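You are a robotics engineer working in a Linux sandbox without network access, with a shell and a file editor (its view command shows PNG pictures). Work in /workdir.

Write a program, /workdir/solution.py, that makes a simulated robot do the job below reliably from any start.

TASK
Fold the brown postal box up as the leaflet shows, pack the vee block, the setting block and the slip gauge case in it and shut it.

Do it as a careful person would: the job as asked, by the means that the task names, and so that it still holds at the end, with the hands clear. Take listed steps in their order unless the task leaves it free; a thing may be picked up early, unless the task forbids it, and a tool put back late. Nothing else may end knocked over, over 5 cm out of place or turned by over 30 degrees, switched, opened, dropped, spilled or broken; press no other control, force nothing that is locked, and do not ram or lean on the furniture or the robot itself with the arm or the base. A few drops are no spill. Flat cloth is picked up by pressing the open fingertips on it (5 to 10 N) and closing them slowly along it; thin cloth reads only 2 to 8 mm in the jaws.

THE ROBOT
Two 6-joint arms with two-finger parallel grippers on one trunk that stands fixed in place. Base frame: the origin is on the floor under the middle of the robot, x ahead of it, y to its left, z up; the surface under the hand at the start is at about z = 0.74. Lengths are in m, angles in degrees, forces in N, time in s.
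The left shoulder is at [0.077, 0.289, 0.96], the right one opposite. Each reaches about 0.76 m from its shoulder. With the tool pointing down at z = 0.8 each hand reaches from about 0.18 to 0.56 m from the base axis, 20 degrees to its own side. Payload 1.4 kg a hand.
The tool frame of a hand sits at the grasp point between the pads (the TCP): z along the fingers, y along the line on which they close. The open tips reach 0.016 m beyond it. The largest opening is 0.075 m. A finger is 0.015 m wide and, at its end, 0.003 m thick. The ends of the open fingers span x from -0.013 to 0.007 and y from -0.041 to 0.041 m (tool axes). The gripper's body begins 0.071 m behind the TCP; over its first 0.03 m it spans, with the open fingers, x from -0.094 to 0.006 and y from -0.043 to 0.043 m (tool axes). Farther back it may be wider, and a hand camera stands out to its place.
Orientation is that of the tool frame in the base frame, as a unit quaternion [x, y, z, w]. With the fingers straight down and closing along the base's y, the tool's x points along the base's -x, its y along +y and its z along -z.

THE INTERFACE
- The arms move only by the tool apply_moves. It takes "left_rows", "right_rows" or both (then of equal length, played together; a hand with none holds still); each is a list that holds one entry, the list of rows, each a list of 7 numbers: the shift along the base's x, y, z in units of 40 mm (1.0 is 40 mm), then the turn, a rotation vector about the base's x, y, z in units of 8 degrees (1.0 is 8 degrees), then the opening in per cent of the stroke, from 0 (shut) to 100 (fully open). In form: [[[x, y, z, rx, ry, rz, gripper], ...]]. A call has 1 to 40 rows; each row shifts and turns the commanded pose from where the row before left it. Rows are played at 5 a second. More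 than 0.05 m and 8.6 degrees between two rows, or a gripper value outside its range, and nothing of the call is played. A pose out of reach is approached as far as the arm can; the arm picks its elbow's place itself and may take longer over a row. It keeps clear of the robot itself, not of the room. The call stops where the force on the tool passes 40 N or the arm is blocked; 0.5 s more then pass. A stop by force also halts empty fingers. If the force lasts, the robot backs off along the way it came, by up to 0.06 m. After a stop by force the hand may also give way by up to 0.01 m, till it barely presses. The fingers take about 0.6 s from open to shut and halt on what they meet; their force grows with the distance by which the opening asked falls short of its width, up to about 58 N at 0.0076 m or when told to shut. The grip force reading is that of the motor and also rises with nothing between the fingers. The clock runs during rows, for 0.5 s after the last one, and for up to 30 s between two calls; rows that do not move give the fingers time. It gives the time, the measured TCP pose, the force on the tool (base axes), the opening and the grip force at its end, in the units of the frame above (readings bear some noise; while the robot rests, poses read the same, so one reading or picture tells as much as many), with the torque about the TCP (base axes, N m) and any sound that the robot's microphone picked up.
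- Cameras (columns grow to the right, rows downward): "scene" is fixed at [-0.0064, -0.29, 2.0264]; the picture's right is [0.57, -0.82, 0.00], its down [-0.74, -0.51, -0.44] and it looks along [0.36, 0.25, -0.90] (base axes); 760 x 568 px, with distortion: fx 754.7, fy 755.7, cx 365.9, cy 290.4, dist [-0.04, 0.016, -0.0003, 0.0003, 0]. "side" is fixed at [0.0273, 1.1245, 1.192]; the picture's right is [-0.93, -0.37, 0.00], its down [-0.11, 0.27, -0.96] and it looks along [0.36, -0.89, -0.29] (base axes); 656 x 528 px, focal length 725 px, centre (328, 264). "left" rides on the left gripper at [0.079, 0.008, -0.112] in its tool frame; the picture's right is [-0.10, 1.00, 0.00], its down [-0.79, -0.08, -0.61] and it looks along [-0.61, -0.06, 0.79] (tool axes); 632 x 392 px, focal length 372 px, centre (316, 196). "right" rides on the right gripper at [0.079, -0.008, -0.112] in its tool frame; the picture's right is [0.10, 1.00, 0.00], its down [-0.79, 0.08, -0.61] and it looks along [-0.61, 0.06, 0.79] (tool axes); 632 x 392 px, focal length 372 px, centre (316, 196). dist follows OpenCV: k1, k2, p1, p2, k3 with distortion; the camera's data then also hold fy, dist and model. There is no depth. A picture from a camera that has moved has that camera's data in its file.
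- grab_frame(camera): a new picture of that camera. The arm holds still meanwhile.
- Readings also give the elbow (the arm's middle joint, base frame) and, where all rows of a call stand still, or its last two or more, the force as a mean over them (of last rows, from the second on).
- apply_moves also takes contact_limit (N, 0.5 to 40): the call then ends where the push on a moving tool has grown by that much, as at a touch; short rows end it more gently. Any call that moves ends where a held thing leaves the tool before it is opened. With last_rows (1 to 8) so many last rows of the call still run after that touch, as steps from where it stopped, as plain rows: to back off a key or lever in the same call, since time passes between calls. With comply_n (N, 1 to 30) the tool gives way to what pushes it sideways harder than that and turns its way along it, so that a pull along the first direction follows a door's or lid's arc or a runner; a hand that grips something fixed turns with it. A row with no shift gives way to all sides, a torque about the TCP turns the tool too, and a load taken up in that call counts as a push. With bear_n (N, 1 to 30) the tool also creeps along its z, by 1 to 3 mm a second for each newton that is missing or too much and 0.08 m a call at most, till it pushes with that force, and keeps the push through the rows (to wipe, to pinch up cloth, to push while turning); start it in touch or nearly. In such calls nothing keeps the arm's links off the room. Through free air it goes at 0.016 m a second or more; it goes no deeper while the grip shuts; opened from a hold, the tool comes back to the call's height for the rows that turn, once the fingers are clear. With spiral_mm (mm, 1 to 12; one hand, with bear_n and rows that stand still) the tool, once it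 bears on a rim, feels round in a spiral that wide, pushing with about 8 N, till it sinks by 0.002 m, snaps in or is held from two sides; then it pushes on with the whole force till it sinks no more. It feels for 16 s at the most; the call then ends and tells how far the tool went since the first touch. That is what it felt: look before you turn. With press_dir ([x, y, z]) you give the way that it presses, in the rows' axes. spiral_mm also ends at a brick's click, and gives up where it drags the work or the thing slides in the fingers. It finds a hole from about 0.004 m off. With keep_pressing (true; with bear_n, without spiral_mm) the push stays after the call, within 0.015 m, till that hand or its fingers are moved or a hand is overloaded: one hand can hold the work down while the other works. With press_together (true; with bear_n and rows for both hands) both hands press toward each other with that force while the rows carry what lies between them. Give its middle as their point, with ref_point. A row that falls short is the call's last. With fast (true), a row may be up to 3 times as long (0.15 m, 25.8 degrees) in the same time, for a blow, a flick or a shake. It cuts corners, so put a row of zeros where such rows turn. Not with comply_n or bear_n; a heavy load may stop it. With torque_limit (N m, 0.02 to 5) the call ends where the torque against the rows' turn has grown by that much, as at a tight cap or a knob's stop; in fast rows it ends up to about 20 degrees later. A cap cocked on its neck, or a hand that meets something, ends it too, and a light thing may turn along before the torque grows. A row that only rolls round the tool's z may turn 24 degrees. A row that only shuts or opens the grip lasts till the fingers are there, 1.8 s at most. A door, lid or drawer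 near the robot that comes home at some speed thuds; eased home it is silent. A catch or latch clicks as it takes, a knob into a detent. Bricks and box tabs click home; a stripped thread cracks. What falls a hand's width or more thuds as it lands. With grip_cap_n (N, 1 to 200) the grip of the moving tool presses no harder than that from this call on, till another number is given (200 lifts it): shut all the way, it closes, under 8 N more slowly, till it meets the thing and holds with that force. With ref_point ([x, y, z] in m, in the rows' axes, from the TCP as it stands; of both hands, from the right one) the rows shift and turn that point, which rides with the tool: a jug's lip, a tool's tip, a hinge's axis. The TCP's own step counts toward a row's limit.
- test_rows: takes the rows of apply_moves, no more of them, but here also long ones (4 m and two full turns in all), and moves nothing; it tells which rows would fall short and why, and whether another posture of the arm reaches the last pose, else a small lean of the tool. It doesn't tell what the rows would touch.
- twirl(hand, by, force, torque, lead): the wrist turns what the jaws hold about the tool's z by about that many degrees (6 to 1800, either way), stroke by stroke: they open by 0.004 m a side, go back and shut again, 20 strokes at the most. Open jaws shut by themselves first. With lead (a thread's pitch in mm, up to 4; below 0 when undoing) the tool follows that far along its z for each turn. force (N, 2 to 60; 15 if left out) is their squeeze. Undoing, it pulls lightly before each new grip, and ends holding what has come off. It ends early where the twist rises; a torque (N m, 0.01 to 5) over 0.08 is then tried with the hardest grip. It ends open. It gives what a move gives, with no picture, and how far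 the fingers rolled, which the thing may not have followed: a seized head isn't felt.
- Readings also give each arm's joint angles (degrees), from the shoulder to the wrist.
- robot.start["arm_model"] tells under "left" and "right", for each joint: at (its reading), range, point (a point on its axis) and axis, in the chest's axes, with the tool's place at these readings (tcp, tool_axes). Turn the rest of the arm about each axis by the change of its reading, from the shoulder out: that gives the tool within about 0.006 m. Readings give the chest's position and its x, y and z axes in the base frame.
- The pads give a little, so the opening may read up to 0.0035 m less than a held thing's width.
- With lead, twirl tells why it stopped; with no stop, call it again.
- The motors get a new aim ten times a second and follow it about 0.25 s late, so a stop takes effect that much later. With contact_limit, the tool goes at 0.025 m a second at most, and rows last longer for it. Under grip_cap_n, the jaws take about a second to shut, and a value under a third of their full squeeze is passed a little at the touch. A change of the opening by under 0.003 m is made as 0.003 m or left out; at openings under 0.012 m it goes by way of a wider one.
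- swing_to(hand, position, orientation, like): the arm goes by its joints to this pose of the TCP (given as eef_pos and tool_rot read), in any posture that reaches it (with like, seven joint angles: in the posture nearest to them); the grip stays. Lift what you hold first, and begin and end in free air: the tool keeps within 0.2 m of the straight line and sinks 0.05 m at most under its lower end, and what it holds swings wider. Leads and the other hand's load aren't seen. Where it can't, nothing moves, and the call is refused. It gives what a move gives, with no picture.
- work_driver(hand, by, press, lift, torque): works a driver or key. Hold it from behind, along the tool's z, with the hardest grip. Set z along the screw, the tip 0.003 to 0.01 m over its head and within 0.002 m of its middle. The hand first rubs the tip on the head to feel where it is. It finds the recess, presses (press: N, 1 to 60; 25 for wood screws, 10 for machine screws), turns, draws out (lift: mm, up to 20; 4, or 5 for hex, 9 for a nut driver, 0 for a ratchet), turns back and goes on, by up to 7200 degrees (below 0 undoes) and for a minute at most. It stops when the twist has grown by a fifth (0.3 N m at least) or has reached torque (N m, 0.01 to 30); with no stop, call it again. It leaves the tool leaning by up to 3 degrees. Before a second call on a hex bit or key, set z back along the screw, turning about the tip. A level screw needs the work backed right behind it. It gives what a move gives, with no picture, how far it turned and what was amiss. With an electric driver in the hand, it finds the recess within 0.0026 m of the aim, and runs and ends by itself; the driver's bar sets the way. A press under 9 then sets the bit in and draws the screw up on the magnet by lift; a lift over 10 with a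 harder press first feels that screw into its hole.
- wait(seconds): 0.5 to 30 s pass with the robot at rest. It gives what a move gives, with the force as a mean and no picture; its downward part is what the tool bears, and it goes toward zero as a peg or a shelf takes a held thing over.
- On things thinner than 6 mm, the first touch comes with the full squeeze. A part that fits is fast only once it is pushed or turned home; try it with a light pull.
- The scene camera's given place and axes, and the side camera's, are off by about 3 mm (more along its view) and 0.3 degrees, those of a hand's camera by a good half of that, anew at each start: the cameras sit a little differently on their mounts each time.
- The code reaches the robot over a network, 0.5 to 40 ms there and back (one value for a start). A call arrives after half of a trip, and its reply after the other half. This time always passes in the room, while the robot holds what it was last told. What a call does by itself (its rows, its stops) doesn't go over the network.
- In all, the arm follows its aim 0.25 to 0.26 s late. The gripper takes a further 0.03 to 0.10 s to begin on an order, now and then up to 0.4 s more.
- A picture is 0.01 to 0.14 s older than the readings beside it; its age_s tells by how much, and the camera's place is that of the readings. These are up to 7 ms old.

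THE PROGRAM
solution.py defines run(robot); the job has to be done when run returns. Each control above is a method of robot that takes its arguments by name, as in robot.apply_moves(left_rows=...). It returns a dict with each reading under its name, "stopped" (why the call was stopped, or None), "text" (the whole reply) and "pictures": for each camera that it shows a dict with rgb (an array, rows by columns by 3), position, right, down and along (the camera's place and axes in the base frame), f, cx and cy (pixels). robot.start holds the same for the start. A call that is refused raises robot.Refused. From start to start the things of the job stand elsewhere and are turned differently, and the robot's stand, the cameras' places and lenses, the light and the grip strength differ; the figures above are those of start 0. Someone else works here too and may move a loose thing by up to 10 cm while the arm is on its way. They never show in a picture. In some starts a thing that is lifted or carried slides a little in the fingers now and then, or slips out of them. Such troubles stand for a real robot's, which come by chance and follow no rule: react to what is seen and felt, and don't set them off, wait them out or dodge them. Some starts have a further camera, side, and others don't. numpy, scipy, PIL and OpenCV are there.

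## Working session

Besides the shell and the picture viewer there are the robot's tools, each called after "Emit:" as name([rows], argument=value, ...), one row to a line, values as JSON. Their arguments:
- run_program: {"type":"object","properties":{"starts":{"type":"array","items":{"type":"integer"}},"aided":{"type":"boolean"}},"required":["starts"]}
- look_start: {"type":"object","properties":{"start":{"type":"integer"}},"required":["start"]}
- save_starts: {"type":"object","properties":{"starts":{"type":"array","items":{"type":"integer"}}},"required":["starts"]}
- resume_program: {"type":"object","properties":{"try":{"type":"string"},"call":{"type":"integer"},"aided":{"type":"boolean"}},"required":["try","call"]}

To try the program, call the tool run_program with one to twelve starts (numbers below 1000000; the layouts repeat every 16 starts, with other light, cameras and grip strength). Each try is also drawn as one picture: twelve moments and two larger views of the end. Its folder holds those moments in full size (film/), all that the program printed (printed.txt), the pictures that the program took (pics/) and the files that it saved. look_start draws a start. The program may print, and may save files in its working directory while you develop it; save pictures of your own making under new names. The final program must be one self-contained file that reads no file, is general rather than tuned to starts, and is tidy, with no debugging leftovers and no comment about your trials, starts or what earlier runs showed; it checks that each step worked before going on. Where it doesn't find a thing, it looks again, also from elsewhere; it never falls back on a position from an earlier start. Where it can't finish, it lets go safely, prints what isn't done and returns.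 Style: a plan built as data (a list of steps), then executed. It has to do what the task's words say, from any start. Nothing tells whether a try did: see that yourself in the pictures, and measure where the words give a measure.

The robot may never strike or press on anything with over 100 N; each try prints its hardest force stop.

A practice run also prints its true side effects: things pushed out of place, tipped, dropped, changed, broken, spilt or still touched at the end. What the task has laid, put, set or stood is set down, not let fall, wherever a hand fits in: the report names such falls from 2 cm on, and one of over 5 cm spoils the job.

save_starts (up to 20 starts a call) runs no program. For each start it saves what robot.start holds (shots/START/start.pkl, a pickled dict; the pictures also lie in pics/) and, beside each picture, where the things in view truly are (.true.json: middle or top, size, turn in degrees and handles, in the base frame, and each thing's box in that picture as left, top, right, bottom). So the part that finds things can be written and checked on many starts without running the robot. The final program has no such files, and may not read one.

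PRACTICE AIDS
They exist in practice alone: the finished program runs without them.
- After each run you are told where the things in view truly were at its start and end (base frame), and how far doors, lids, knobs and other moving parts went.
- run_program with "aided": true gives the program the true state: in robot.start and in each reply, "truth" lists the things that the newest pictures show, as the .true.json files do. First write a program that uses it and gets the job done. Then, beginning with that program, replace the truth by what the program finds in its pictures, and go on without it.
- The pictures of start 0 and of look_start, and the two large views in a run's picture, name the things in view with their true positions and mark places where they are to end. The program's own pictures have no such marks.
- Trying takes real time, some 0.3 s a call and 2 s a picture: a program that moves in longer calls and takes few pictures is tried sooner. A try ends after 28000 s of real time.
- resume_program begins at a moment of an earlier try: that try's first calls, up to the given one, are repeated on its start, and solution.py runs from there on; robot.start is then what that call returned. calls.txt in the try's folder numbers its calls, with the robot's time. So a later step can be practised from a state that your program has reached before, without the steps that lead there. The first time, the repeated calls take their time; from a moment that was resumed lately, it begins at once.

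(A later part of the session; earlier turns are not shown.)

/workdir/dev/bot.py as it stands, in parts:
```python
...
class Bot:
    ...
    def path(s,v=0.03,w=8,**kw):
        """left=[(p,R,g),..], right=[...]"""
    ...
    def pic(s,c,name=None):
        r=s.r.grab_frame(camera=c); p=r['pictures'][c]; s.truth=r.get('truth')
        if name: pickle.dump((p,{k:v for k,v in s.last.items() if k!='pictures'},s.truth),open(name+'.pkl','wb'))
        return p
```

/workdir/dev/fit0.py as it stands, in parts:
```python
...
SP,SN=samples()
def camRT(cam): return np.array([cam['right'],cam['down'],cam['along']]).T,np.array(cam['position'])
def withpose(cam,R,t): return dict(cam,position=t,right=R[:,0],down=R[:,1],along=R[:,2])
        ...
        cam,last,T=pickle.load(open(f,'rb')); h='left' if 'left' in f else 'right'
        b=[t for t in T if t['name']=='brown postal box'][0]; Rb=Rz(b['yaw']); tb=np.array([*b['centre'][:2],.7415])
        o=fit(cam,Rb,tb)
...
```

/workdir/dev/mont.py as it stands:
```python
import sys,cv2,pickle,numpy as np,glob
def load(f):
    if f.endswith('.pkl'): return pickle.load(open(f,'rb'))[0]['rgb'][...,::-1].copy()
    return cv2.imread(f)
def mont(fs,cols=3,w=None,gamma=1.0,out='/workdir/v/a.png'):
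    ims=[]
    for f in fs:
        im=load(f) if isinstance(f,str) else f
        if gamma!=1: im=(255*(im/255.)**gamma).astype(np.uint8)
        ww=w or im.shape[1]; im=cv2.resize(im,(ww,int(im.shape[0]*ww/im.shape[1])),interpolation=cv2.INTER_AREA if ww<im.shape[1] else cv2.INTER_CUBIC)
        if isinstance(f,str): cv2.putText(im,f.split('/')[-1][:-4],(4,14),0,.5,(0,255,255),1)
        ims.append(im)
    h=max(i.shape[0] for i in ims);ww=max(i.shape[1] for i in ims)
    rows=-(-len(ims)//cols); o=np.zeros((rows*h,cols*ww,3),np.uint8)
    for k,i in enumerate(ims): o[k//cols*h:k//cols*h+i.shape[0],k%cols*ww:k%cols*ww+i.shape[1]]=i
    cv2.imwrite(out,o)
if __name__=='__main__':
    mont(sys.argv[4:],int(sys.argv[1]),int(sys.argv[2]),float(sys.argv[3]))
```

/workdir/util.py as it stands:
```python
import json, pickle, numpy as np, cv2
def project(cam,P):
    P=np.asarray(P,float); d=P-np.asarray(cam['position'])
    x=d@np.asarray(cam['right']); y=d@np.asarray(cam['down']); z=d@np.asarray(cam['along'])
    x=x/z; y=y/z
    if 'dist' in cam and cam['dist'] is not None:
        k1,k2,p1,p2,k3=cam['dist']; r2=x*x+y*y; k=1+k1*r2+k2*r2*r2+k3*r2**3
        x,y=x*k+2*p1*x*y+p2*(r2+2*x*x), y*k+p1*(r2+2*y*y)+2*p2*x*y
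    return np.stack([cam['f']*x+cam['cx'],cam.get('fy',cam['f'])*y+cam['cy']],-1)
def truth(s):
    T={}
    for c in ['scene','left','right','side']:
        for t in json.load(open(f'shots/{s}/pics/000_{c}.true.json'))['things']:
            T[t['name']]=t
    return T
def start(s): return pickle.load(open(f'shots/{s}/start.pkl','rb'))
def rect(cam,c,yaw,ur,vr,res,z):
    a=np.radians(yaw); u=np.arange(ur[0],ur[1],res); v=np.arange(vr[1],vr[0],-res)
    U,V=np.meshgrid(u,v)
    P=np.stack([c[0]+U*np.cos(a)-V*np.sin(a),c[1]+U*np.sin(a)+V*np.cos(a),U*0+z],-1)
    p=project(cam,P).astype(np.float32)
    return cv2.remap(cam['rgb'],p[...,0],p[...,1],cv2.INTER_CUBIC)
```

View /workdir/v/a.png

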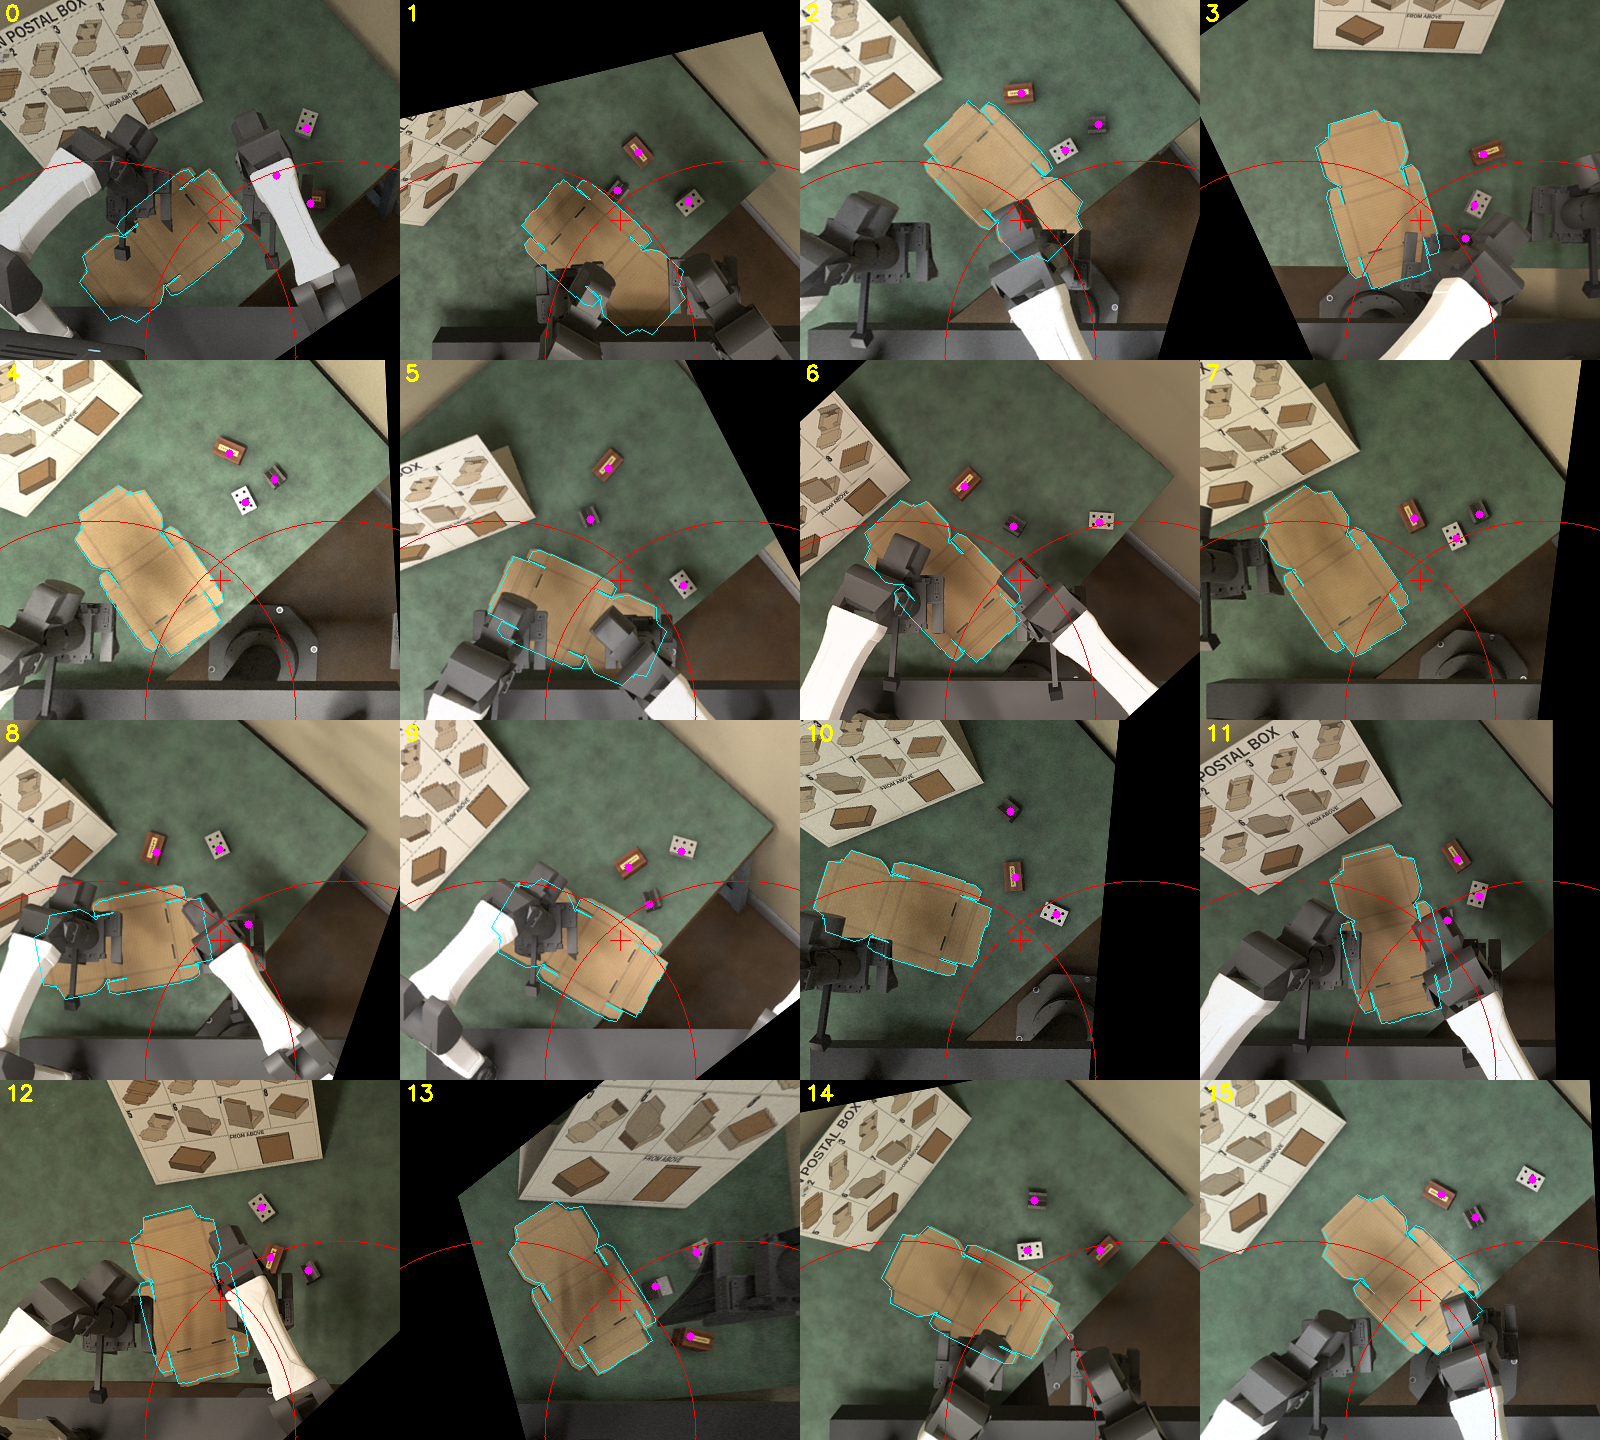

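```bash
cd /workdir
cat > dev/core.py <<'E'
import numpy as np, cv2
from scipy.spatial.transform import Rotation
from scipy.ndimage import map_coordinates

HANDS = ('left', 'right')
TABLE_Z = 0.74
CARD = 0.003
TIP = 0.016
STROKE = 0.075
UP = np.array([0.0, 0.0, 1.0])
DOWN = np.diag([-1.0, 1.0, -1.0])
rad, deg = np.radians, np.degrees


def spin(vector):
    return Rotation.from_rotvec(np.array(vector, float)).as_matrix()


def unspin(R):
    return Rotation.from_matrix(R).as_rotvec()


def about(axis, degrees):
    return spin(np.array(axis, float) * rad(degrees))


def Rx(d): return about((1, 0, 0), d)
def Ry(d): return about((0, 1, 0), d)
def Rz(d): return about((0, 0, 1), d)


def unit(v):
    v = np.asarray(v, float)
    return v / np.maximum(np.linalg.norm(v, axis=-1, keepdims=True), 1e-12)


def wrap(a):
    return (a + np.pi) % (2 * np.pi) - np.pi


def orthonormal(R):
    u, _, vt = np.linalg.svd(R)
    return u @ vt


def cross_matrix(a):
    return np.array([[0, -a[2], a[1]], [a[2], 0, -a[0]], [-a[1], a[0], 0]])


class Chain:
    """Kinematics of one arm."""

    def __init__(self, model, chest):
        self.used = [i for i, r in enumerate(model['range']) if r[1] > r[0]]
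        self.q0 = rad(np.array(model['at'])[self.used])
        self.limits = rad(np.array(model['range'])[self.used])
        self.points = np.array(model['point'])[self.used] + chest
        self.axes = unit(np.array(model['axis'])[self.used])
        self.p0 = np.array(model['tcp']) + chest
        self.R0 = orthonormal(np.array(model['tool_axes']).T)
        self.K = np.array([cross_matrix(a) for a in self.axes])
        self.KK = self.K @ self.K
        a, b = self.axes[4], self.axes[5]
        s = np.linalg.lstsq(np.c_[a, -b], self.points[5] - self.points[4], rcond=None)[0]
        wrist = self.points[5] + s[1] * b
        self.wrist = self.R0.T @ (wrist - self.p0)
        self.foot = self.points[0] * [1, 1, 0]
        side = unit(self.axes[1] * [1, 1, 0])
        out = np.cross(side, UP)
        flat = lambda p: complex((p - self.foot) @ out, p[2])
        self.shoulder = flat(self.points[1])
        self.links = np.diff([flat(p) for p in (*self.points[1:4], wrist)])
        self.azimuth0 = np.arctan2(out[1], out[0])
        self.bend0 = np.arcsin(self.R0[:, 2] @ side)
        along = unit(self.R0[:, 2] - side * (self.R0[:, 2] @ side))
        self.pitch0 = np.arctan2(along[2], along @ out)
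        hinge = np.cross(along, side)
        self.roll0 = np.arctan2(hinge @ self.R0[:, 1], hinge @ self.R0[:, 0])
        self.signs = np.sign([self.axes[0, 2], -1, -self.axes[2] @ side, -self.axes[3] @ side,
                              self.axes[4] @ hinge, -self.axes[5] @ self.R0[:, 2]])

    def forward(self, q):
        """Tool place and axes, and each joint's point and axis, for rows of joint angles."""
        q = np.asarray(q, float)
        R = np.broadcast_to(np.eye(3), q.shape[:-1] + (3, 3))
        t = np.zeros(q.shape[:-1] + (3,))
        points, axes = [], []
        for i in range(6):
            points.append(R @ self.points[i] + t)
            axes.append(R @ self.axes[i])
            d = (q[..., i] - self.q0[i])[..., None, None]
            R = R @ (np.eye(3) + np.sin(d) * self.K[i] + (1 - np.cos(d)) * self.KK[i])
            t = points[-1] - R @ self.points[i]
        return R @ self.p0 + t, R @ self.R0, np.stack(points, -2), np.stack(axes, -2)

    def inverse(self, p, R):
        """Elbow-up joint angles for rows of poses, and how far each lies beyond the arm's length."""
        wrist = p + R @ self.wrist
        azimuth = np.arctan2(wrist[..., 1] - self.foot[1], wrist[..., 0] - self.foot[0])
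        out = np.stack([np.cos(azimuth), np.sin(azimuth), 0 * azimuth], -1)
        side = np.cross(UP, out)
        z = R[..., :, 2]
        lean = np.clip((z * side).sum(-1), -1, 1)
        along = unit(z - side * lean[..., None])
        pitch = wrap(np.arctan2(along[..., 2], (along * out).sum(-1)) - self.pitch0)
        hinge = np.cross(along, side)
        roll = np.arctan2((hinge * R[..., :, 1]).sum(-1), (hinge * R[..., :, 0]).sum(-1))
        span = (((wrist - self.foot) * out).sum(-1) + 1j * wrist[..., 2]
                - self.links[2] * np.exp(1j * pitch) - self.shoulder)
        a, b = np.abs(self.links[:2])
        d = np.clip(np.abs(span), abs(a - b) + 1e-4, a + b - 1e-6)
        upper = np.angle(span) + np.arccos((a * a + d * d - b * b) / (2 * a * d))
        fore = np.angle(span) - np.arccos((b * b + d * d - a * a) / (2 * b * d))
        upper, fore = wrap(upper - np.angle(self.links[0])), wrap(fore - np.angle(self.links[1]))
        change = np.stack([azimuth - self.azimuth0, upper, fore - upper, pitch - fore,
                           np.arcsin(lean) - self.bend0, roll - self.roll0], -1)
        middle = self.limits.mean(1)
        return middle + wrap(self.q0 + self.signs * change - middle), np.abs(span) - d
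E
cat > /tmp/a.py <<'E'
import sys; sys.path[:0]=['/workdir','/workdir/dev']
from core import *; from util import start
np.set_printoptions(precision=3,suppress=True,linewidth=200)
rng=np.random.default_rng(0)
for s in (0,7):
  for h in HANDS:
    C=Chain(start(s)['arm_model'][h],np.array([0,0,.96]))
    q=rng.uniform(rad([-60,0,15,-80,20,-110]),rad([80,90,150,80,160,110]),(1000,6))
    p,R,_,_=C.forward(q); q2,o=C.inverse(p,R); p2,R2,_,_=C.forward(q2)
    print(np.percentile(deg(np.abs(q2-q)).max(1),[50,80,95]),np.percentile(np.linalg.norm(p2-p,axis=1),[50,95,100])*1000,C.wrist,np.abs(C.links),C.shoulder)
E
python3 /tmp/a.py
```

```text
[0.006 0.011 0.022] [0.033 0.039 0.041] [-0.044  0.    -0.166] [0.264 0.252 0.074] (0.019969196726872654+0.96j)
[0.01  0.019 0.06 ] [0.049 0.052 2.709] [-0.044  0.    -0.166] [0.264 0.252 0.074] (0.01999644158082853+0.96j)
[0.007 0.016 0.037] [0.03  0.049 0.054] [-0.044  0.    -0.166] [0.264 0.252 0.074] (0.01996996745078167+0.96j)
[0.006 0.009 0.019] [0.026 0.036 0.038] [-0.044 -0.    -0.166] [0.264 0.252 0.074] (0.01999124808493957+0.96j)
```

```bash
cd /workdir; cat > /tmp/a.py <<'E'
import sys; sys.path[:0]=['/workdir','/workdir/dev']
from fit0 import *; from mont import mont
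ims=[]
for s in (0,2,3,6,10,13):
  d=start(s)
  for c in ('scene','left','right','side'):
    f=cv2.GaussianBlur(d['pictures'][c]['rgb'].astype(np.float32),(0,0),1.2)+4
    a=np.log(f[...,0]/f[...,1]);b=np.log(f[...,1]/f[...,2])
    Hh=np.histogram2d(b.ravel(),a.ravel(),[200,280],[[-.2,.8],[-.6,.8]])[0][::-1]
    im=cv2.applyColorMap(np.clip(np.log1p(Hh)*40,0,255).astype(np.uint8),cv2.COLORMAP_JET)
    cv2.line(im,(120,0),(120,200),(255,255,255)); cv2.line(im,(0,160),(280,160),(255,255,255)); cv2.putText(im,f'{s} {c}',(2,12),0,.45,(255,255,255))
    ims.append(im)
mont(ims,4,280)
E
python3 /tmp/a.py
```

```text
(no output)
```

View /workdir/v/a.png

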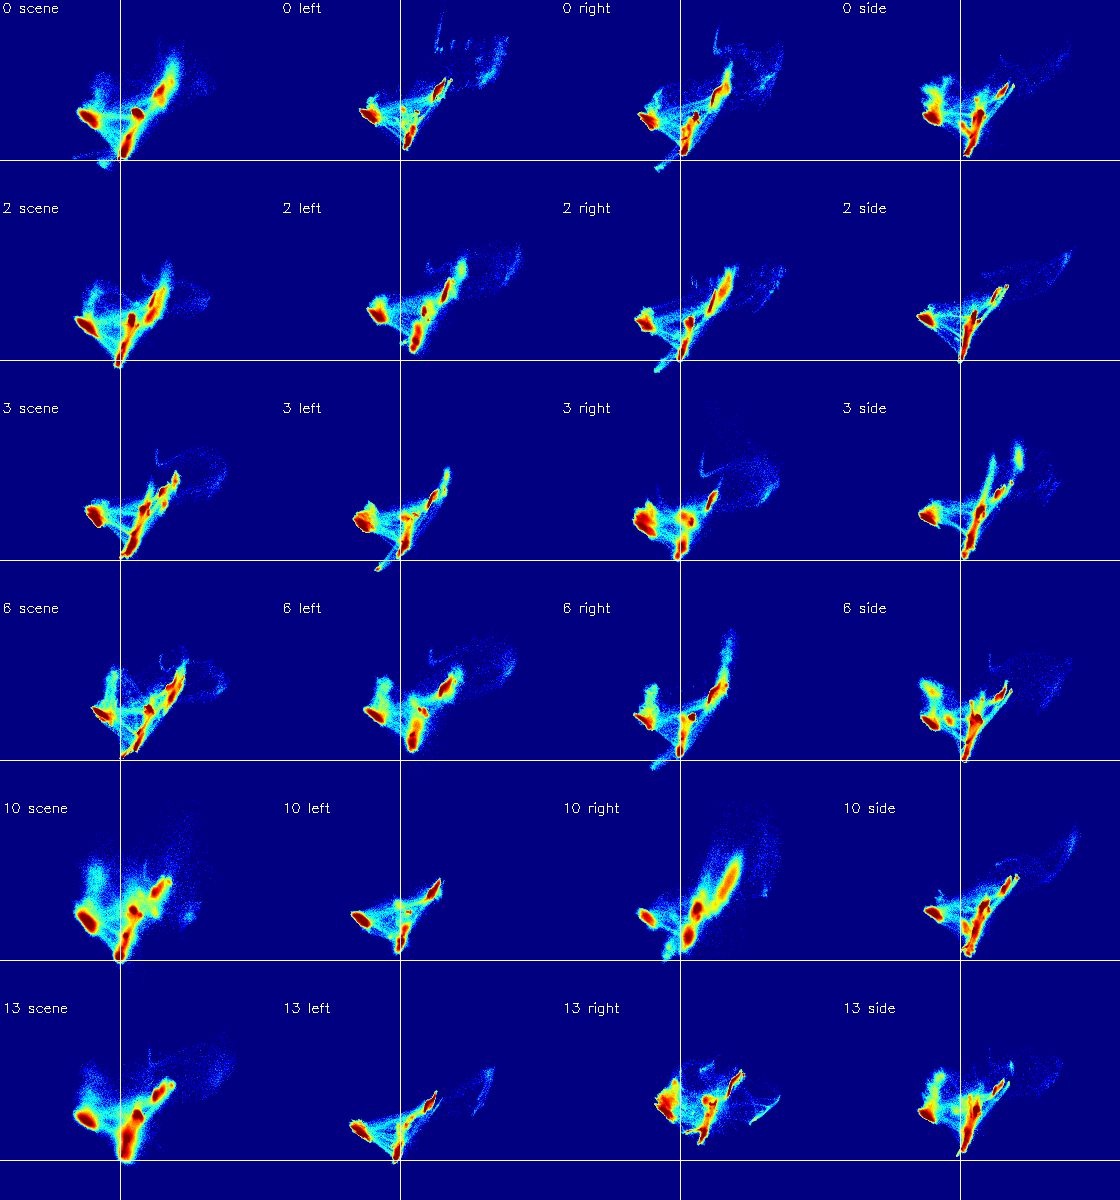

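```bash
cd /workdir; cat > dev/model.py <<'E'
from core import *


def mirrored(half):
    return half + [(-u, v) for u, v in half[::-1]]


def flipped(points):
    return [(-u, v) for u, v in points[::-1]]


# The blank in mm, as it lies flat: u runs across it, v towards the lid. name: (parent, crease, outline)
PANELS = {
    'base': (None, None, mirrored([(81.5, -71.5), (81.5, 71.5)])),
    'front': ('base', ((81.5, -71.5), (-81.5, -71.5)), mirrored([(81.5, -109.7), (81.5, -71.5)])),
    'top': ('front', ((79, -109.7), (-79, -109.7)), mirrored([(79, -116.4), (79, -109.7)])),
    'inner': ('top', ((79, -116.4), (-79, -116.4)),
              mirrored([(28, -152), (30, -155), (60, -155), (62, -152), (77, -152), (79, -116.4)])),
    'back': ('base', ((-81.5, 71.5), (81.5, 71.5)), mirrored([(81.5, 71.5), (81.5, 109.5)])),
    'lid': ('back', ((-77, 109.5), (77, 109.5)), mirrored([(77, 109.5), (77, 114), (77, 238), (77, 242.8)])),
    'flap': ('lid', ((-72, 242.8), (72, 242.8)), mirrored([(72, 242.8), (61, 273)])),
}
for _name, _parent, _crease, _outline in (
        ('side', 'base', [(81.5, 68.1), (81.5, -68.1)], [(81.5, -68.1), (119.7, -68.1), (119.7, 68.1), (81.5, 68.1)]),
        ('front ear', 'side+', [(118, -68.1), (84.5, -68.1)],
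         [(84.5, -68.1), (84.5, -117), (108, -117), (118, -97), (118, -68.1)]),
        ('back ear', 'side+', [(84.5, 68.1), (118, 68.1)],
         [(84.5, 68.1), (118, 68.1), (118, 96), (109, 115.3), (84.5, 115.3)]),
        ('wing', 'lid', [(77, 238), (77, 114)],
         [(77, 114), (85, 119), (95, 129), (102, 139), (107, 150), (107, 226), (77, 238)])):
    PANELS[_name + '+'] = (_parent, _crease, _outline)
    PANELS[_name + '-'] = (_parent.replace('+', '-'), flipped(_crease), flipped(_outline))
SLOTS = [[(27, -62.8), (63, -62.8), (63, -66.8), (27, -66.8)], [(-63, -62.8), (-27, -62.8), (-27, -66.8), (-63, -66.8)]]
CREASES = [name for name in PANELS if name != 'base']
NAMES = list(PANELS)


def on_blank(points):
    points = np.array(points, float) / 1000
    return np.concatenate([points, np.full(points.shape[:-1] + (1,), CARD / 2)], -1)


def fold(angles):
    """Each panel's turn and shift from the flat blank, in the box's frame."""
    placed = {'base': (np.eye(3), np.zeros(3))}
    for name in CREASES:
        parent, crease, _ = PANELS[name]
        a, b = on_blank(crease)
        turn = about(unit(b - a), angles.get(name, 0.0))
        R, t = placed[parent]
        placed[name] = (R @ turn, R @ (a - turn @ a) + t)
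    return placed


def carries(crease, name):
    while name is not None and name != crease:
        name = PANELS[name][0]
    return name is not None


def edge_samples(step=0.004):
    """Points along all edges: place, direction, panel, and the crease they lie on (0 for a cut edge)."""
    rows = []
    for i, name in enumerate(NAMES):
        loops = [PANELS[name][2]] + (SLOTS if name == 'base' else [])
        for loop in map(on_blank, loops):
            for a, b in zip(loop, np.roll(loop, -1, 0)):
                length = np.linalg.norm(b - a)
                if length < 0.0038:
                    continue
                n = max(1, round(length / step))
                for p in a + (b - a) * ((np.arange(n) + 0.5) / n)[:, None]:
                    on = 0
                    for k, other in enumerate(NAMES[1:], 1):
                        if name in (other, PANELS[other][0]):
                            c, d = on_blank(PANELS[other][1])
                            s = np.clip((p - c) @ (d - c) / ((d - c) @ (d - c)), 0, 1)
                            if np.linalg.norm(c + s * (d - c) - p) < 0.0006:
                                on = k
                    if on in (0, i):
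                        rows.append((p, (b - a) / length, i, on))
    return [np.array(column) for column in zip(*rows)]


EDGE_POINT, EDGE_WAY, EDGE_PANEL, EDGE_CREASE = edge_samples()
CARRIES = np.array([[carries(crease, name) for crease in CREASES] for name in NAMES])
HULLS = [cv2.convexHull(on_blank(PANELS[name][2])[:, :2].astype(np.float32))[:, 0].astype(float) for name in NAMES]


def inside(hull, points):
    """How far points lie inside a convex outline (below zero outside)."""
    ways = unit(np.roll(hull, -1, 0) - hull)
    d = points[..., None, :] - hull
    return (ways[:, 0] * d[..., 1] - ways[:, 1] * d[..., 0]).min(-1)


def first_panel(placed, eye, rays):
    """For rays from the eye (box frame): how many ray lengths away the first panel is, and which it is."""
    nearest, which = np.full(len(rays), np.inf), np.full(len(rays), -1)
    for i, name in enumerate(NAMES):
        R, t = placed[name]
        origin, d = R.T @ (eye - t), rays @ R
        with np.errstate(divide='ignore', invalid='ignore'):
            s = (CARD / 2 + np.sign(origin[2] - CARD / 2) * CARD / 2 - origin[2]) / d[:, 2]
            hit = (s > 0) & (s < nearest) & (inside(HULLS[i], origin[:2] + s[:, None] * d[:, :2]) > 0)
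        nearest[hit], which[hit] = s[hit], i
    return nearest, which
E
cat > dev/vision.py <<'E'
from model import *


class View:
    """One picture with its lens, its colours measured against the table's green, and where it was taken from."""

    def __init__(self, name, picture, q=None, opening=None, cast=None):
        self.name, self.q, self.opening = name, q, opening
        self.rgb = picture['rgb']
        self.R = orthonormal(np.array([picture['right'], picture['down'], picture['along']]).T)
        self.t = np.array(picture['position'], float)
        self.given = (self.R, self.t)
        self.f = np.array([picture['f'], picture.get('fy', picture['f'])])
        self.c = np.array([picture['cx'], picture['cy']])
        self.dist = np.array(picture['dist'], float) if picture.get('dist') is not None else np.zeros(5)
        self.size = np.array(self.rgb.shape[1::-1])
        sharp = cv2.GaussianBlur(self.rgb.astype(np.float32), (0, 0), 0.7) + 4
        soft = cv2.GaussianBlur(self.rgb.astype(np.float32), (0, 0), 1.1) + 4
        self.red = np.log(sharp[..., 0])
        self.light = np.log(sharp.mean(-1))
        warm, yellow = np.log(soft[..., 0] / soft[..., 1]), np.log(soft[..., 1] / soft[..., 2])
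        self.cast = self.table_colour(warm, yellow, soft[..., 1] > 35, cast)
        self.warm, self.yellow = warm - self.cast[0], yellow - self.cast[1]
        self.card = (np.clip((self.warm - 0.22) / 0.08, 0, 1) * np.clip((0.52 - self.warm) / 0.06, 0, 1)
                     * np.clip((self.yellow + 0.02) / 0.06, 0, 1))
        self.table = np.clip((0.13 - self.warm) / 0.06, 0, 1) * np.clip((self.yellow + 0.14) / 0.05, 0, 1)

    @staticmethod
    def table_colour(warm, yellow, lit, earlier):
        green = lit & (yellow - 1.6 * warm > 0.3) & (warm < 0.02)
        if earlier is not None and green.sum() < 3000:
            return earlier
        if green.sum() < 200:
            return np.array([-0.15, 0.2])
        return np.array([np.median(warm[green]), np.median(yellow[green])])

    def project(self, points):
        d = (np.asarray(points) - self.t) @ self.R
        depth = np.maximum(d[..., 2], 1e-3)
        x, y = d[..., 0] / depth, d[..., 1] / depth
        k1, k2, p1, p2, k3 = self.dist
        r2 = np.minimum(x * x + y * y, 1.5)
        k = 1 + r2 * (k1 + r2 * (k2 + r2 * k3))
        return np.stack([x * k + 2 * p1 * x * y + p2 * (r2 + 2 * x * x),
                         y * k + p1 * (r2 + 2 * y * y) + 2 * p2 * x * y], -1) * self.f + self.c

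    def rays(self, pixels):
        lens = np.array([[self.f[0], 0, self.c[0]], [0, self.f[1], self.c[1]], [0, 0, 1]])
        xy = cv2.undistortPoints(np.array(pixels, float).reshape(-1, 1, 2), lens, self.dist)[:, 0]
        return np.c_[xy, np.ones(len(xy))] @ self.R.T

    def holds(self, pixels, margin=2):
        return ((pixels >= margin) & (pixels <= self.size - 1 - margin)).all(-1)

    @staticmethod
    def sample(image, pixels):
        return map_coordinates(image, [pixels[..., 1], pixels[..., 0]], order=1, mode='nearest')


def gravity_torques(points, axes, p, R):
    centres = np.stack([(points[..., 1, :] + points[..., 2, :]) / 2, (points[..., 2, :] + points[..., 3, :]) / 2,
                        (points[..., 3, :] + points[..., 4, :]) / 2, points[..., 5, :], p + R @ [-0.04, 0, -0.09]], -2)
    weights = np.array([15, 10, 4.5, 4, 6.0])
    return np.stack([(np.cross(centres[..., max(j - 1, 0):, :] - points[..., j, None, :], -UP)
                      * weights[max(j - 1, 0):, None] * axes[..., j, None, :]).sum((-1, -2)) for j in range(6)], -1)


class World:
    """What is known of the arms' errors, the cameras' errors and the box, with its uncertainty."""

    def __init__(self, chains):
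        self.chains = chains
        spreads = {'box': [1.0, 1.0, 3.0], 'creases': rad([0.3] * len(CREASES)), 'play': np.ones(12)}
        for name in ('scene', 'side'):
            spreads[name] = [0.004, 0.004, 0.008, *rad([0.35] * 3)]
        for hand in HANDS:
            spreads[hand] = [0.0015, 0.0015, 0.0015, *rad([0.2] * 3)]
            spreads[hand + ' joints'] = [*rad([1.0, 0.8, 1.2, 1.8, 1.8, 2.5]), *rad([0.01, 0.03, 0.06, 0.4, 0.4, 0.4])]
        ends = np.cumsum([len(s) for s in spreads.values()])
        self.at = {name: slice(end - len(s), end) for (name, s), end in zip(spreads.items(), ends)}
        self.x = np.zeros(ends[-1])
        self.P = np.diag(np.concatenate(list(spreads.values())) ** 2)

    def reset(self, index, value, spread):
        self.x[index] = value
        self.P[index, :] = 0
        self.P[:, index] = 0
        self.P[index, index] = np.diag(np.square(spread)) if isinstance(index, slice) else spread ** 2

    def loosen(self, shift, turn):
        i = self.at['box']
        self.P[i, i] += np.diag([shift, shift, rad(turn)]) ** 2

    def expect(self, **creases):
        for name, (angle, spread) in creases.items():
            self.reset(self.at['creases'].start + CREASES.index(name), rad(angle), rad(spread))

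    def angles(self):
        return dict(zip(CREASES, deg(self.x[self.at['creases']])))

    def box(self, x=None):
        u, v, yaw = (self.x if x is None else x)[self.at['box']]
        return Rz(deg(yaw)), np.array([u, v, TABLE_Z])

    def joint_error(self, hand, q, x=None):
        e = (self.x if x is None else x)[self.at[hand + ' joints']]
        p, R, points, axes = self.chains[hand].forward(q)
        return e[:6] + e[6:] * gravity_torques(points, axes, p, R)

    def tool(self, hand, q):
        return self.chains[hand].forward(q + self.joint_error(hand, q))[:2]

    def aim(self, view):
        """Put the view's camera where it truly is; return how its shift and turn against the box follow the state."""
        R, t = view.given
        J = np.zeros((6, len(self.x)))
        mount, play = self.x[self.at[view.name]], self.x[self.at['play']]
        first = self.at['play'].start
        if view.name in HANDS:
            chain = self.chains[view.name]
            p0, R0, points, axes = chain.forward(view.q)
            torques = gravity_torques(points, axes, p0, R0)
            p1, R1, points, axes = chain.forward(view.q + self.joint_error(view.name, view.q) + play[6:])
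            R, t = R1 @ R0.T @ R, p1 + R1 @ R0.T @ (t - p0)
            by_joint = np.vstack([np.cross(axes, t - points).T, axes.T])
            J[:, self.at[view.name + ' joints']] = np.c_[by_joint, by_joint * torques]
            J[:, first + 6:first + 12] = by_joint
        both = np.kron(np.eye(2), R)
        J[:, self.at[view.name]] = both
        J[:, first:first + 6] = both
        view.R, view.t = R @ spin(mount[3:] + play[3:6]), t + R @ (mount[:3] + play[:3])
        i = self.at['box'].start
        J[0, i] = J[1, i + 1] = J[5, i + 2] = -1
        J[:3, i + 2] = -np.cross(UP, view.t - self.box()[1])
        return J

    def edges(self, view):
        """The box's edges that the view should show."""
        Rb, tb = self.box()
        angles = self.angles()
        placed = fold(angles)
        R = np.array([placed[n][0] for n in NAMES])[EDGE_PANEL]
        t = np.array([placed[n][1] for n in NAMES])[EDGE_PANEL]
        p = np.einsum('nij,nj->ni', R, EDGE_POINT) + t
        way = np.einsum('nij,nj->ni', R, EDGE_WAY)
        face = R[:, :, 2]
        out = np.cross(way, face)
        eye = Rb.T @ (view.t - tb)
        across = unit(np.cross(way, p - eye))
        across *= np.sign((across * out).sum(1))[:, None]
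        p = p + face * np.sign((face * across).sum(1))[:, None] * CARD / 2
        bent = np.array([1e3] + [abs(angles[n]) for n in CREASES])[EDGE_CREASE] > 30
        reach = np.linalg.norm(p - eye, axis=1)
        pixel = (reach / view.f[0])[:, None]
        front, _ = first_panel(placed, eye, p - eye - across * pixel)
        _, behind = first_panel(placed, eye, p - eye + across * pixel * 3)
        points = p @ Rb.T + tb
        pixels = view.project(points)
        keep = bent & ((1 - front) * reach < 0.006) & view.holds(pixels, 3) & ((points - view.t) @ view.R[:, 2] > 0.03)
        keep &= np.abs((unit(p - eye) * way).sum(1)) < 0.95
        tangent = unit(view.project(points + 0.001 * way @ Rb.T) - pixels)
        normal = np.c_[tangent[:, 1], -tangent[:, 0]]
        normal *= np.sign(((view.project(points + 0.001 * across @ Rb.T) - pixels) * normal).sum(1))[:, None]
        hinges = []
        for name in CREASES:
            R, t = placed[name]
            hinges.append((on_blank(PANELS[name][1]) @ R.T + t) @ Rb.T + tb)
        hinges = np.array(hinges)
        swing = np.cross(unit(hinges[:, 1] - hinges[:, 0]), points[keep, None] - hinges[:, 0])
        swing *= CARRIES[EDGE_PANEL[keep]][..., None]
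        return points[keep], pixels[keep], normal[keep], swing, behind[keep] < 0, np.flatnonzero(keep)

    def slopes(self, view, points, normal, swing=None):
        """How points move along picture normals with the state."""
        J = self.aim(view)
        pixels = view.project(points)
        by_point = np.stack([((view.project(points + 1e-4 * e) - pixels) * normal).sum(1) / 1e-4 for e in np.eye(3)], 1)
        H = -np.c_[by_point, np.cross(points - view.t, by_point)] @ J
        if swing is not None:
            H[:, self.at['creases']] = np.einsum('nki,ni->nk', swing, by_point)
        return H

    def fit(self, view):
        """Pull the model's edges onto the picture's and learn from it. Returns how many edges agreed, of how many."""
        self.reset(self.at['play'], 0, [0.0004] * 3 + [0.001] * 3 + list(rad([0.1, 0.04, 0.04, 0.15, 0.2, 0.45])))
        x0, prior = self.x.copy(), np.linalg.inv(self.P)
        P, agreed, seen = self.P, 0, 0
        for shrink in (1, 1, 0.8, 0.6, 0.45, 0.3, 0.2, 0.12, 0.06, 0, 0, 0):
            self.aim(view)
            points, pixels, normal, swing, free, index = self.edges(view)
            if free.sum() < 8:
                break
            H = self.slopes(view, points, normal, swing)
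            reach = np.clip(2.5 * shrink * np.sqrt(np.einsum('ni,ij,nj->n', H, self.P, H)), 3, 60)
            offset, found = outline_offsets(view, pixels, normal, reach)
            found &= free
            seen = free.sum()
            H, offset, reach = H[found], offset[found], reach[found]
            step = np.zeros(len(x0))
            for _ in range(4):
                miss = offset - H @ step
                weight = 1 / (1 + (miss / (0.4 * reach)) ** 2) ** 2 / (0.35 * reach) ** 2
                information = prior + H.T @ (H * weight[:, None])
                step = np.linalg.solve(information, H.T @ (weight * offset) + prior @ (x0 - self.x))
            self.x += step
            P, agreed = np.linalg.inv(information), (np.abs(offset - H @ step) < 1.2).sum()
        self.P = (P + P.T) / 2
        self.aim(view)
        return agreed, seen


def outline_offsets(view, pixels, normal, reach):
    """Along each normal, where card gives way to table."""
    far = int(np.ceil(reach.max())) + 4
    s = np.arange(-far, far + 0.1, 0.5)
    line = pixels[:, None] + s[:, None] * normal[:, None]
    card, table, red = (view.sample(image, line) for image in (view.card, view.table, view.red))
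    s, middle = s[8:-8], slice(8, -8)
    shifted = lambda a, k: a[:, 8 + k:a.shape[1] - 8 + k]
    score = (np.maximum(shifted(card, -5), shifted(card, -8)) * np.maximum(shifted(table, 4), shifted(table, 8))
             * (shifted(np.exp(red), -2) - shifted(np.exp(red), 2)) / shifted(np.exp(red), -4))
    score = score * (np.abs(s) <= reach[:, None]) * view.holds(line[:, middle]) * (1 - 0.4 * (s / reach[:, None]) ** 2)
    k = np.clip(score.argmax(1), 1, len(s) - 2)
    a, b, c = (score[np.arange(len(k)), k + d] for d in (-1, 0, 1))
    return s[k] + 0.5 * np.clip(0.5 * (a - c) / np.minimum(a - 2 * b + c, -1e-6), -1, 1), b > 0.08
E
cat > dev/motion.py <<'E'
from vision import *

LAG = rad([0.35, 1.1, 0.8, 0.7, 0.75, 0.65])


class Arm:
    def __init__(self, name, start):
        self.name = name
        self.chain = Chain(start['arm_model'][name], np.array(start['chest position']))
        self.lag = np.zeros(6)
        self.read(start)
        self.goal = self.q
        self.command = self.chain.forward(self.q)[:2]
        self.grip = self.opening

    def read(self, reply):
        coarse = rad(np.array(reply[self.name + '_joint angles'])[self.chain.used])
        p, R, points, axes = self.chain.forward(coarse)
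        J = np.cross(axes, p - points).T
        miss = np.array(reply[self.name + '_eef_pos']) - p
        self.q = coarse + J.T @ np.linalg.solve(J @ J.T + 0.01 * np.eye(3), miss)
        self.opening = reply[self.name + '_gripper_width']
        self.force = np.array(reply[self.name + '_ft_force'])


class Body:
    """Moves the arms to true poses, allowing for the errors of their readings and the friction of their joints."""

    def __init__(self, robot):
        self.robot = robot
        self.arms = {hand: Arm(hand, robot.start) for hand in HANDS}
        self.world = World({hand: arm.chain for hand, arm in self.arms.items()})
        self.casts = {}
        self.reply = robot.start

    def take(self, reply):
        self.reply = reply
        for arm in self.arms.values():
            arm.read(reply)

    def pose(self, hand):
        return self.world.tool(hand, self.arms[hand].q)

    def goal(self, hand):
        return self.world.tool(hand, self.arms[hand].goal)

    def solve(self, hand, p, R):
        q, over = self.arms[hand].chain.inverse(p, R)
        q = q - self.world.joint_error(hand, q)
        limits = self.arms[hand].chain.limits
        return q, np.where(over > 1e-5, -1 - over, deg(np.minimum(q - limits[:, 0], limits[:, 1] - q).min(-1)))

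    def swing(self, hand, p, R):
        arm = self.arms[hand]
        q, _ = self.solve(hand, np.array(p, float), R)
        p, R = arm.chain.forward(q)[:2]
        like = np.zeros(7)
        like[arm.chain.used] = deg(q)
        self.take(self.robot.swing_to(hand=hand, position=p.tolist(), like=like.tolist(),
                                      orientation=Rotation.from_matrix(R).as_quat().tolist()))
        arm.goal, arm.command, arm.lag = q, (p, R), np.zeros(6)

    def play(self, joints, grips, **options):
        """Play rows of wanted joint angles and openings."""
        count = max(len(q) for q in joints.values())
        for first in range(0, count, 40):
            rows = {}
            for hand in joints:
                arm, rows[hand] = self.arms[hand], []
                for i in range(first, min(first + 40, count)):
                    i = min(i, len(joints[hand]) - 1)
                    q = joints[hand][i]
                    arm.lag = np.clip(arm.lag + (q - arm.goal) / rad(0.2), -1, 1)
                    limits = arm.chain.limits
                    p, R = arm.chain.forward(np.clip(q + arm.lag * self.lag(hand, q), limits[:, 0] + 0.02,
                                                     limits[:, 1] - 0.02))[:2]
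                    shift, turn = p - arm.command[0], deg(unspin(R @ arm.command[1].T))
                    shift *= min(1, 0.049 / (np.linalg.norm(shift) + 1e-12))
                    turn *= min(1, 8.5 / (np.linalg.norm(turn) + 1e-12))
                    arm.goal, arm.grip = q, grips[hand][i]
                    arm.command = (arm.command[0] + shift, spin(rad(turn)) @ arm.command[1])
                    rows[hand].append([*(shift / 0.04).tolist(), *(turn / 8).tolist(),
                                       float(np.clip(arm.grip / STROKE * 100, 0, 100))])
            self.take(self.robot.apply_moves(**{hand + '_rows': [r] for hand, r in rows.items()}, **options))
            if self.reply['stopped']:
                print('STOP', self.reply['stopped'])
                for hand in joints:
                    arm = self.arms[hand]
                    arm.goal, arm.command, arm.lag = arm.q, arm.chain.forward(arm.q)[:2], np.zeros(6)
                return False
        return True

    def lag(self, hand, q):
        p, R, points, axes = self.arms[hand].chain.forward(q)
        load = abs(gravity_torques(points, axes, p, R)[1])
        return LAG * [1, 0.55 + load / 14, 1, 1, 1, 1]

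    def move(self, speed=0.012, turn=4.0, rest=0, options=None, **paths):
        """Follow lists of (place, axes, opening) together; None keeps a value."""
        places, axes, grips = ({hand: [] for hand in paths} for _ in range(3))
        last = {hand: (*self.goal(hand), self.arms[hand].grip) for hand in paths}
        for k in range(max(len(path) for path in paths.values())):
            legs = {}
            for hand, path in paths.items():
                new = [old if v is None else v for v, old in zip(path[min(k, len(path) - 1)], last[hand])]
                legs[hand] = (last[hand], np.array(new[0]) - last[hand][0], unspin(new[1] @ last[hand][1].T),
                              new[2] - last[hand][2])
                last[hand] = (np.array(new[0], float), new[1], new[2])
            n = max(1, *(int(np.ceil(max(np.linalg.norm(d) / speed, deg(np.linalg.norm(r)) / turn) - 1e-6))
                         for _, d, r, _ in legs.values()))
            for hand, ((p, R, g), d, r, dg) in legs.items():
                for s in (np.arange(n) + 1) / n:
                    places[hand].append(p + s * d)
                    axes[hand].append(spin(s * r) @ R)
                    grips[hand].append(g + s * dg)
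        joints = {}
        for hand in paths:
            q, margin = self.solve(hand, np.array(places[hand]), np.array(axes[hand]))
            if margin.min() < 0:
                raise RuntimeError(f'{hand} hand out of reach {margin.round(1)} {deg(q[margin.argmin()])}')
            joints[hand] = list(q) + [q[-1]] * rest
            grips[hand] += grips[hand][-1:] * rest
        return self.play(joints, grips, **(options or {}))

    def settle(self, *hands, within=0.0012, tries=3):
        for _ in range(tries):
            off = [hand for hand in hands if np.linalg.norm(self.pose(hand)[0] - self.goal(hand)[0]) > within]
            if not off:
                break
            for hand in off:
                arm = self.arms[hand]
                miss = arm.goal - arm.q
                grow = np.where(miss * arm.lag > 0, np.abs(miss) / self.lag(hand, arm.q), 0)
                arm.lag = np.where(np.abs(miss) > rad(0.12), np.sign(miss) * (1 + grow), 0)
            self.play({hand: [self.arms[hand].goal] * 2 for hand in off}, {hand: [self.arms[hand].grip] * 2 for hand in off})

    def view(self, camera):
        picture = self.robot.grab_frame(camera=camera)
        self.truth = picture.get('truth')
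        arm = self.arms.get(camera)
        view = View(camera, picture['pictures'][camera], arm and arm.q, arm and arm.opening, self.casts.get(camera))
        self.casts[camera] = view.cast
        return view


def hand_axes(fingers, camera_side):
    z = unit(fingers)
    x = unit(np.array(camera_side, float) - z * (z @ camera_side))
    return np.c_[x, np.cross(z, x), z]
E
cat > dev/xp.py <<'E'
"""helpers for aided experiments"""
from motion import *
import pickle
np.set_printoptions(precision=1,suppress=True,linewidth=200)
TN={'left side':'side-','right side':'side+','left back ear':'back ear-','right back ear':'back ear+','left front ear':'front ear-','right front ear':'front ear+','back wall':'back','front wall':'front','lid':'lid','lid flap':'flap','wall top':'top','inner wall':'inner','left lid wing':'wing-','right lid wing':'wing+'}
SH={'side-':'s-','side+':'s+','back ear-':'be-','back ear+':'be+','front ear-':'fe-','front ear+':'fe+','back':'bk','front':'fr','lid':'lid','flap':'fl','top':'tp','inner':'in','wing-':'w-','wing+':'w+'}
def tangles(T): return {TN[t['name'][17:]]:t['now'] for t in T if t['name'][17:] in TN}
def tbox(T):
    b=[t for t in T if t['name']=='brown postal box']
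    return b[0] if b else None
def overlay(W,v):
    W.aim(v); pts,px,n,sw,free,idx=W.edges(v); im=v.rgb[...,::-1].copy()
    for (x,y),f in zip(px,free): cv2.circle(im,(int(round(x)),int(round(y))),1,(255,0,0) if f else (0,0,255),-1)
    return im
class X(Body):
    n=0
    def boot(s):
        b=tbox(s.robot.start['truth']); W=s.world
        W.reset(W.at['box'],[*b['centre'][:2],rad(b['yaw'])],[.001,.001,rad(.5)])
    def look(s,c,fit=True,tag=''):
        v=s.view(c); s.n+=1
        pickle.dump(dict(name=c,pic=dict(rgb=v.rgb,position=v.given[1],right=v.given[0][:,0],down=v.given[0][:,1],along=v.given[0][:,2],f=v.f[0],fy=v.f[1],cx=v.c[0],cy=v.c[1],dist=v.dist),q=v.q,opening=v.opening,truth=s.truth,x=s.world.x.copy(),P=s.world.P.copy(),qs={h:(a.q,a.opening) for h,a in s.arms.items()}),open(f'v{s.n:02d}.pk','wb'))
        if fit: print('fit',c,s.world.fit(v))
        cv2.imwrite(f'o{s.n:02d}{c}{tag}.png',overlay(s.world,v) if fit else v.rgb[...,::-1])
        return v
    def B(s,tip,fingers,cam,g=None,y=0.,x=0.):
        """pose in box frame (mm) of the fingertip point at tool (x,y,TIP)"""
        Rb,tb=s.world.box(); R=Rb@hand_axes(np.array(fingers,float),np.array(cam,float))
        return (Rb@np.array(tip)/1000+tb-R@[x/1000,y/1000,TIP],R,None if g is None else g/1000)
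    def tip(s,h,y=0.):
        Rb,tb=s.world.box(); p,R=s.pose(h); return Rb.T@(p+R@[0,y/1000,TIP]-tb)*1000
    def st(s,tag,*hs,y=0.):
        T=s.reply.get('truth') or []; b=tbox(T); Rb,tb=s.world.box()
        bb='' if b is None else 'box %s %.0f t%s'%((Rb.T@(np.array(b['centre'])-tb)*1000).round(0),b['yaw']-deg(s.world.x[2]),b['tilt'])
        print(tag,*[f"{h[0]} {s.tip(h,y)} F{(Rb.T@s.arms[h].force).round(0)} g{s.arms[h].opening*1000:.0f}" for h in hs],bb,' '.join(f'{SH[k]}={a:.0f}' for k,a in tangles(T).items() if abs(a)>.6))
    def sync(s):
        """take box pose and angles from truth"""
        T=s.reply['truth']; b=tbox(T); W=s.world
        if b: W.reset(W.at['box'],[*b['centre'][:2],rad(b['yaw'])],[.001,.001,rad(.5)])
        W.expect(**{k:(a,.5) for k,a in tangles(T).items()})
    def calibrate(s,hands=HANDS):
        c=s.world.box()[1]
        for h in hands:
            o=HANDS[1-HANDS.index(h)]; sg=1 if o=='left' else -1
            s.swing(o,[.28,.38*sg,.98],DOWN)
            foot=s.arms[h].chain.foot; az=deg(np.arctan2(*(c-foot)[1::-1]))
            for da,tl in ((0,10),(55,15),(-55,15)):
                for tl in range(tl,50,5):
                    R=Rz(az)@Ry(-tl)@Rz(da)@DOWN
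                    p=c-R@np.array([-.35,0,.93])*.3-R@[.079,0,-.112]
                    if s.solve(h,p,R)[1]>12: break
                s.swing(h,p,R) if da==0 else s.move(speed=.03,turn=7,rest=2,**{h:[(p,R,STROKE)]})
                s.look(h)
            print(h,'offsets',deg(s.world.x[s.world.at[h+' joints']]))
def lean(way,a):
    """finger direction: down, tipped by a degrees toward way (u,v)"""
    w=unit(np.array([*way,0.])); return w*np.sin(rad(a))-UP*np.cos(rad(a))
E
cat > solution.py <<'E'
import sys; sys.path.insert(0,'/workdir/dev')
from xp import *
def run(robot):
    b=X(robot); b.boot(); b.calibrate(('right','left'))
    b.look('scene')
    hold=lambda z:b.B([20,0,z],lean((-1,0),30),(0,-1,0),0)
    L=lambda u,z,a=30:b.B([u,0,z],lean((1,0),a),(0,-1,0),0)
    b.move(left=[L(-130,120)],speed=.03); b.swing('right',*hold(120)[:2])
    b.move(left=[L(-130,25)],right=[hold(25)],rest=2); b.st('above','left','right')
    b.settle('left','right'); b.st('settled','left','right')
    b.look('left'); b.look('scene',False)
    for z in (10,3,-3,-10):
        b.move(right=[hold(z)],speed=.005,rest=1); b.st(f'hold {z}','right')
    for z in (10,3,0,-3):
        b.move(left=[L(-130,z)],speed=.005,rest=1); b.st(f'down {z}','left')
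    for u in range(-126,-100,4):
        b.move(left=[L(u,-3)],speed=.002,rest=1); b.st(f'in {u}','left')
    b.look('left',False); b.look('side',False)
    for z in range(0,20,4):
        b.move(left=[L(-104,z)],speed=.002,rest=1); b.st(f'up {z}','left')
    b.look('left',False); b.look('side',False)
E
```

```text
(no output)
```

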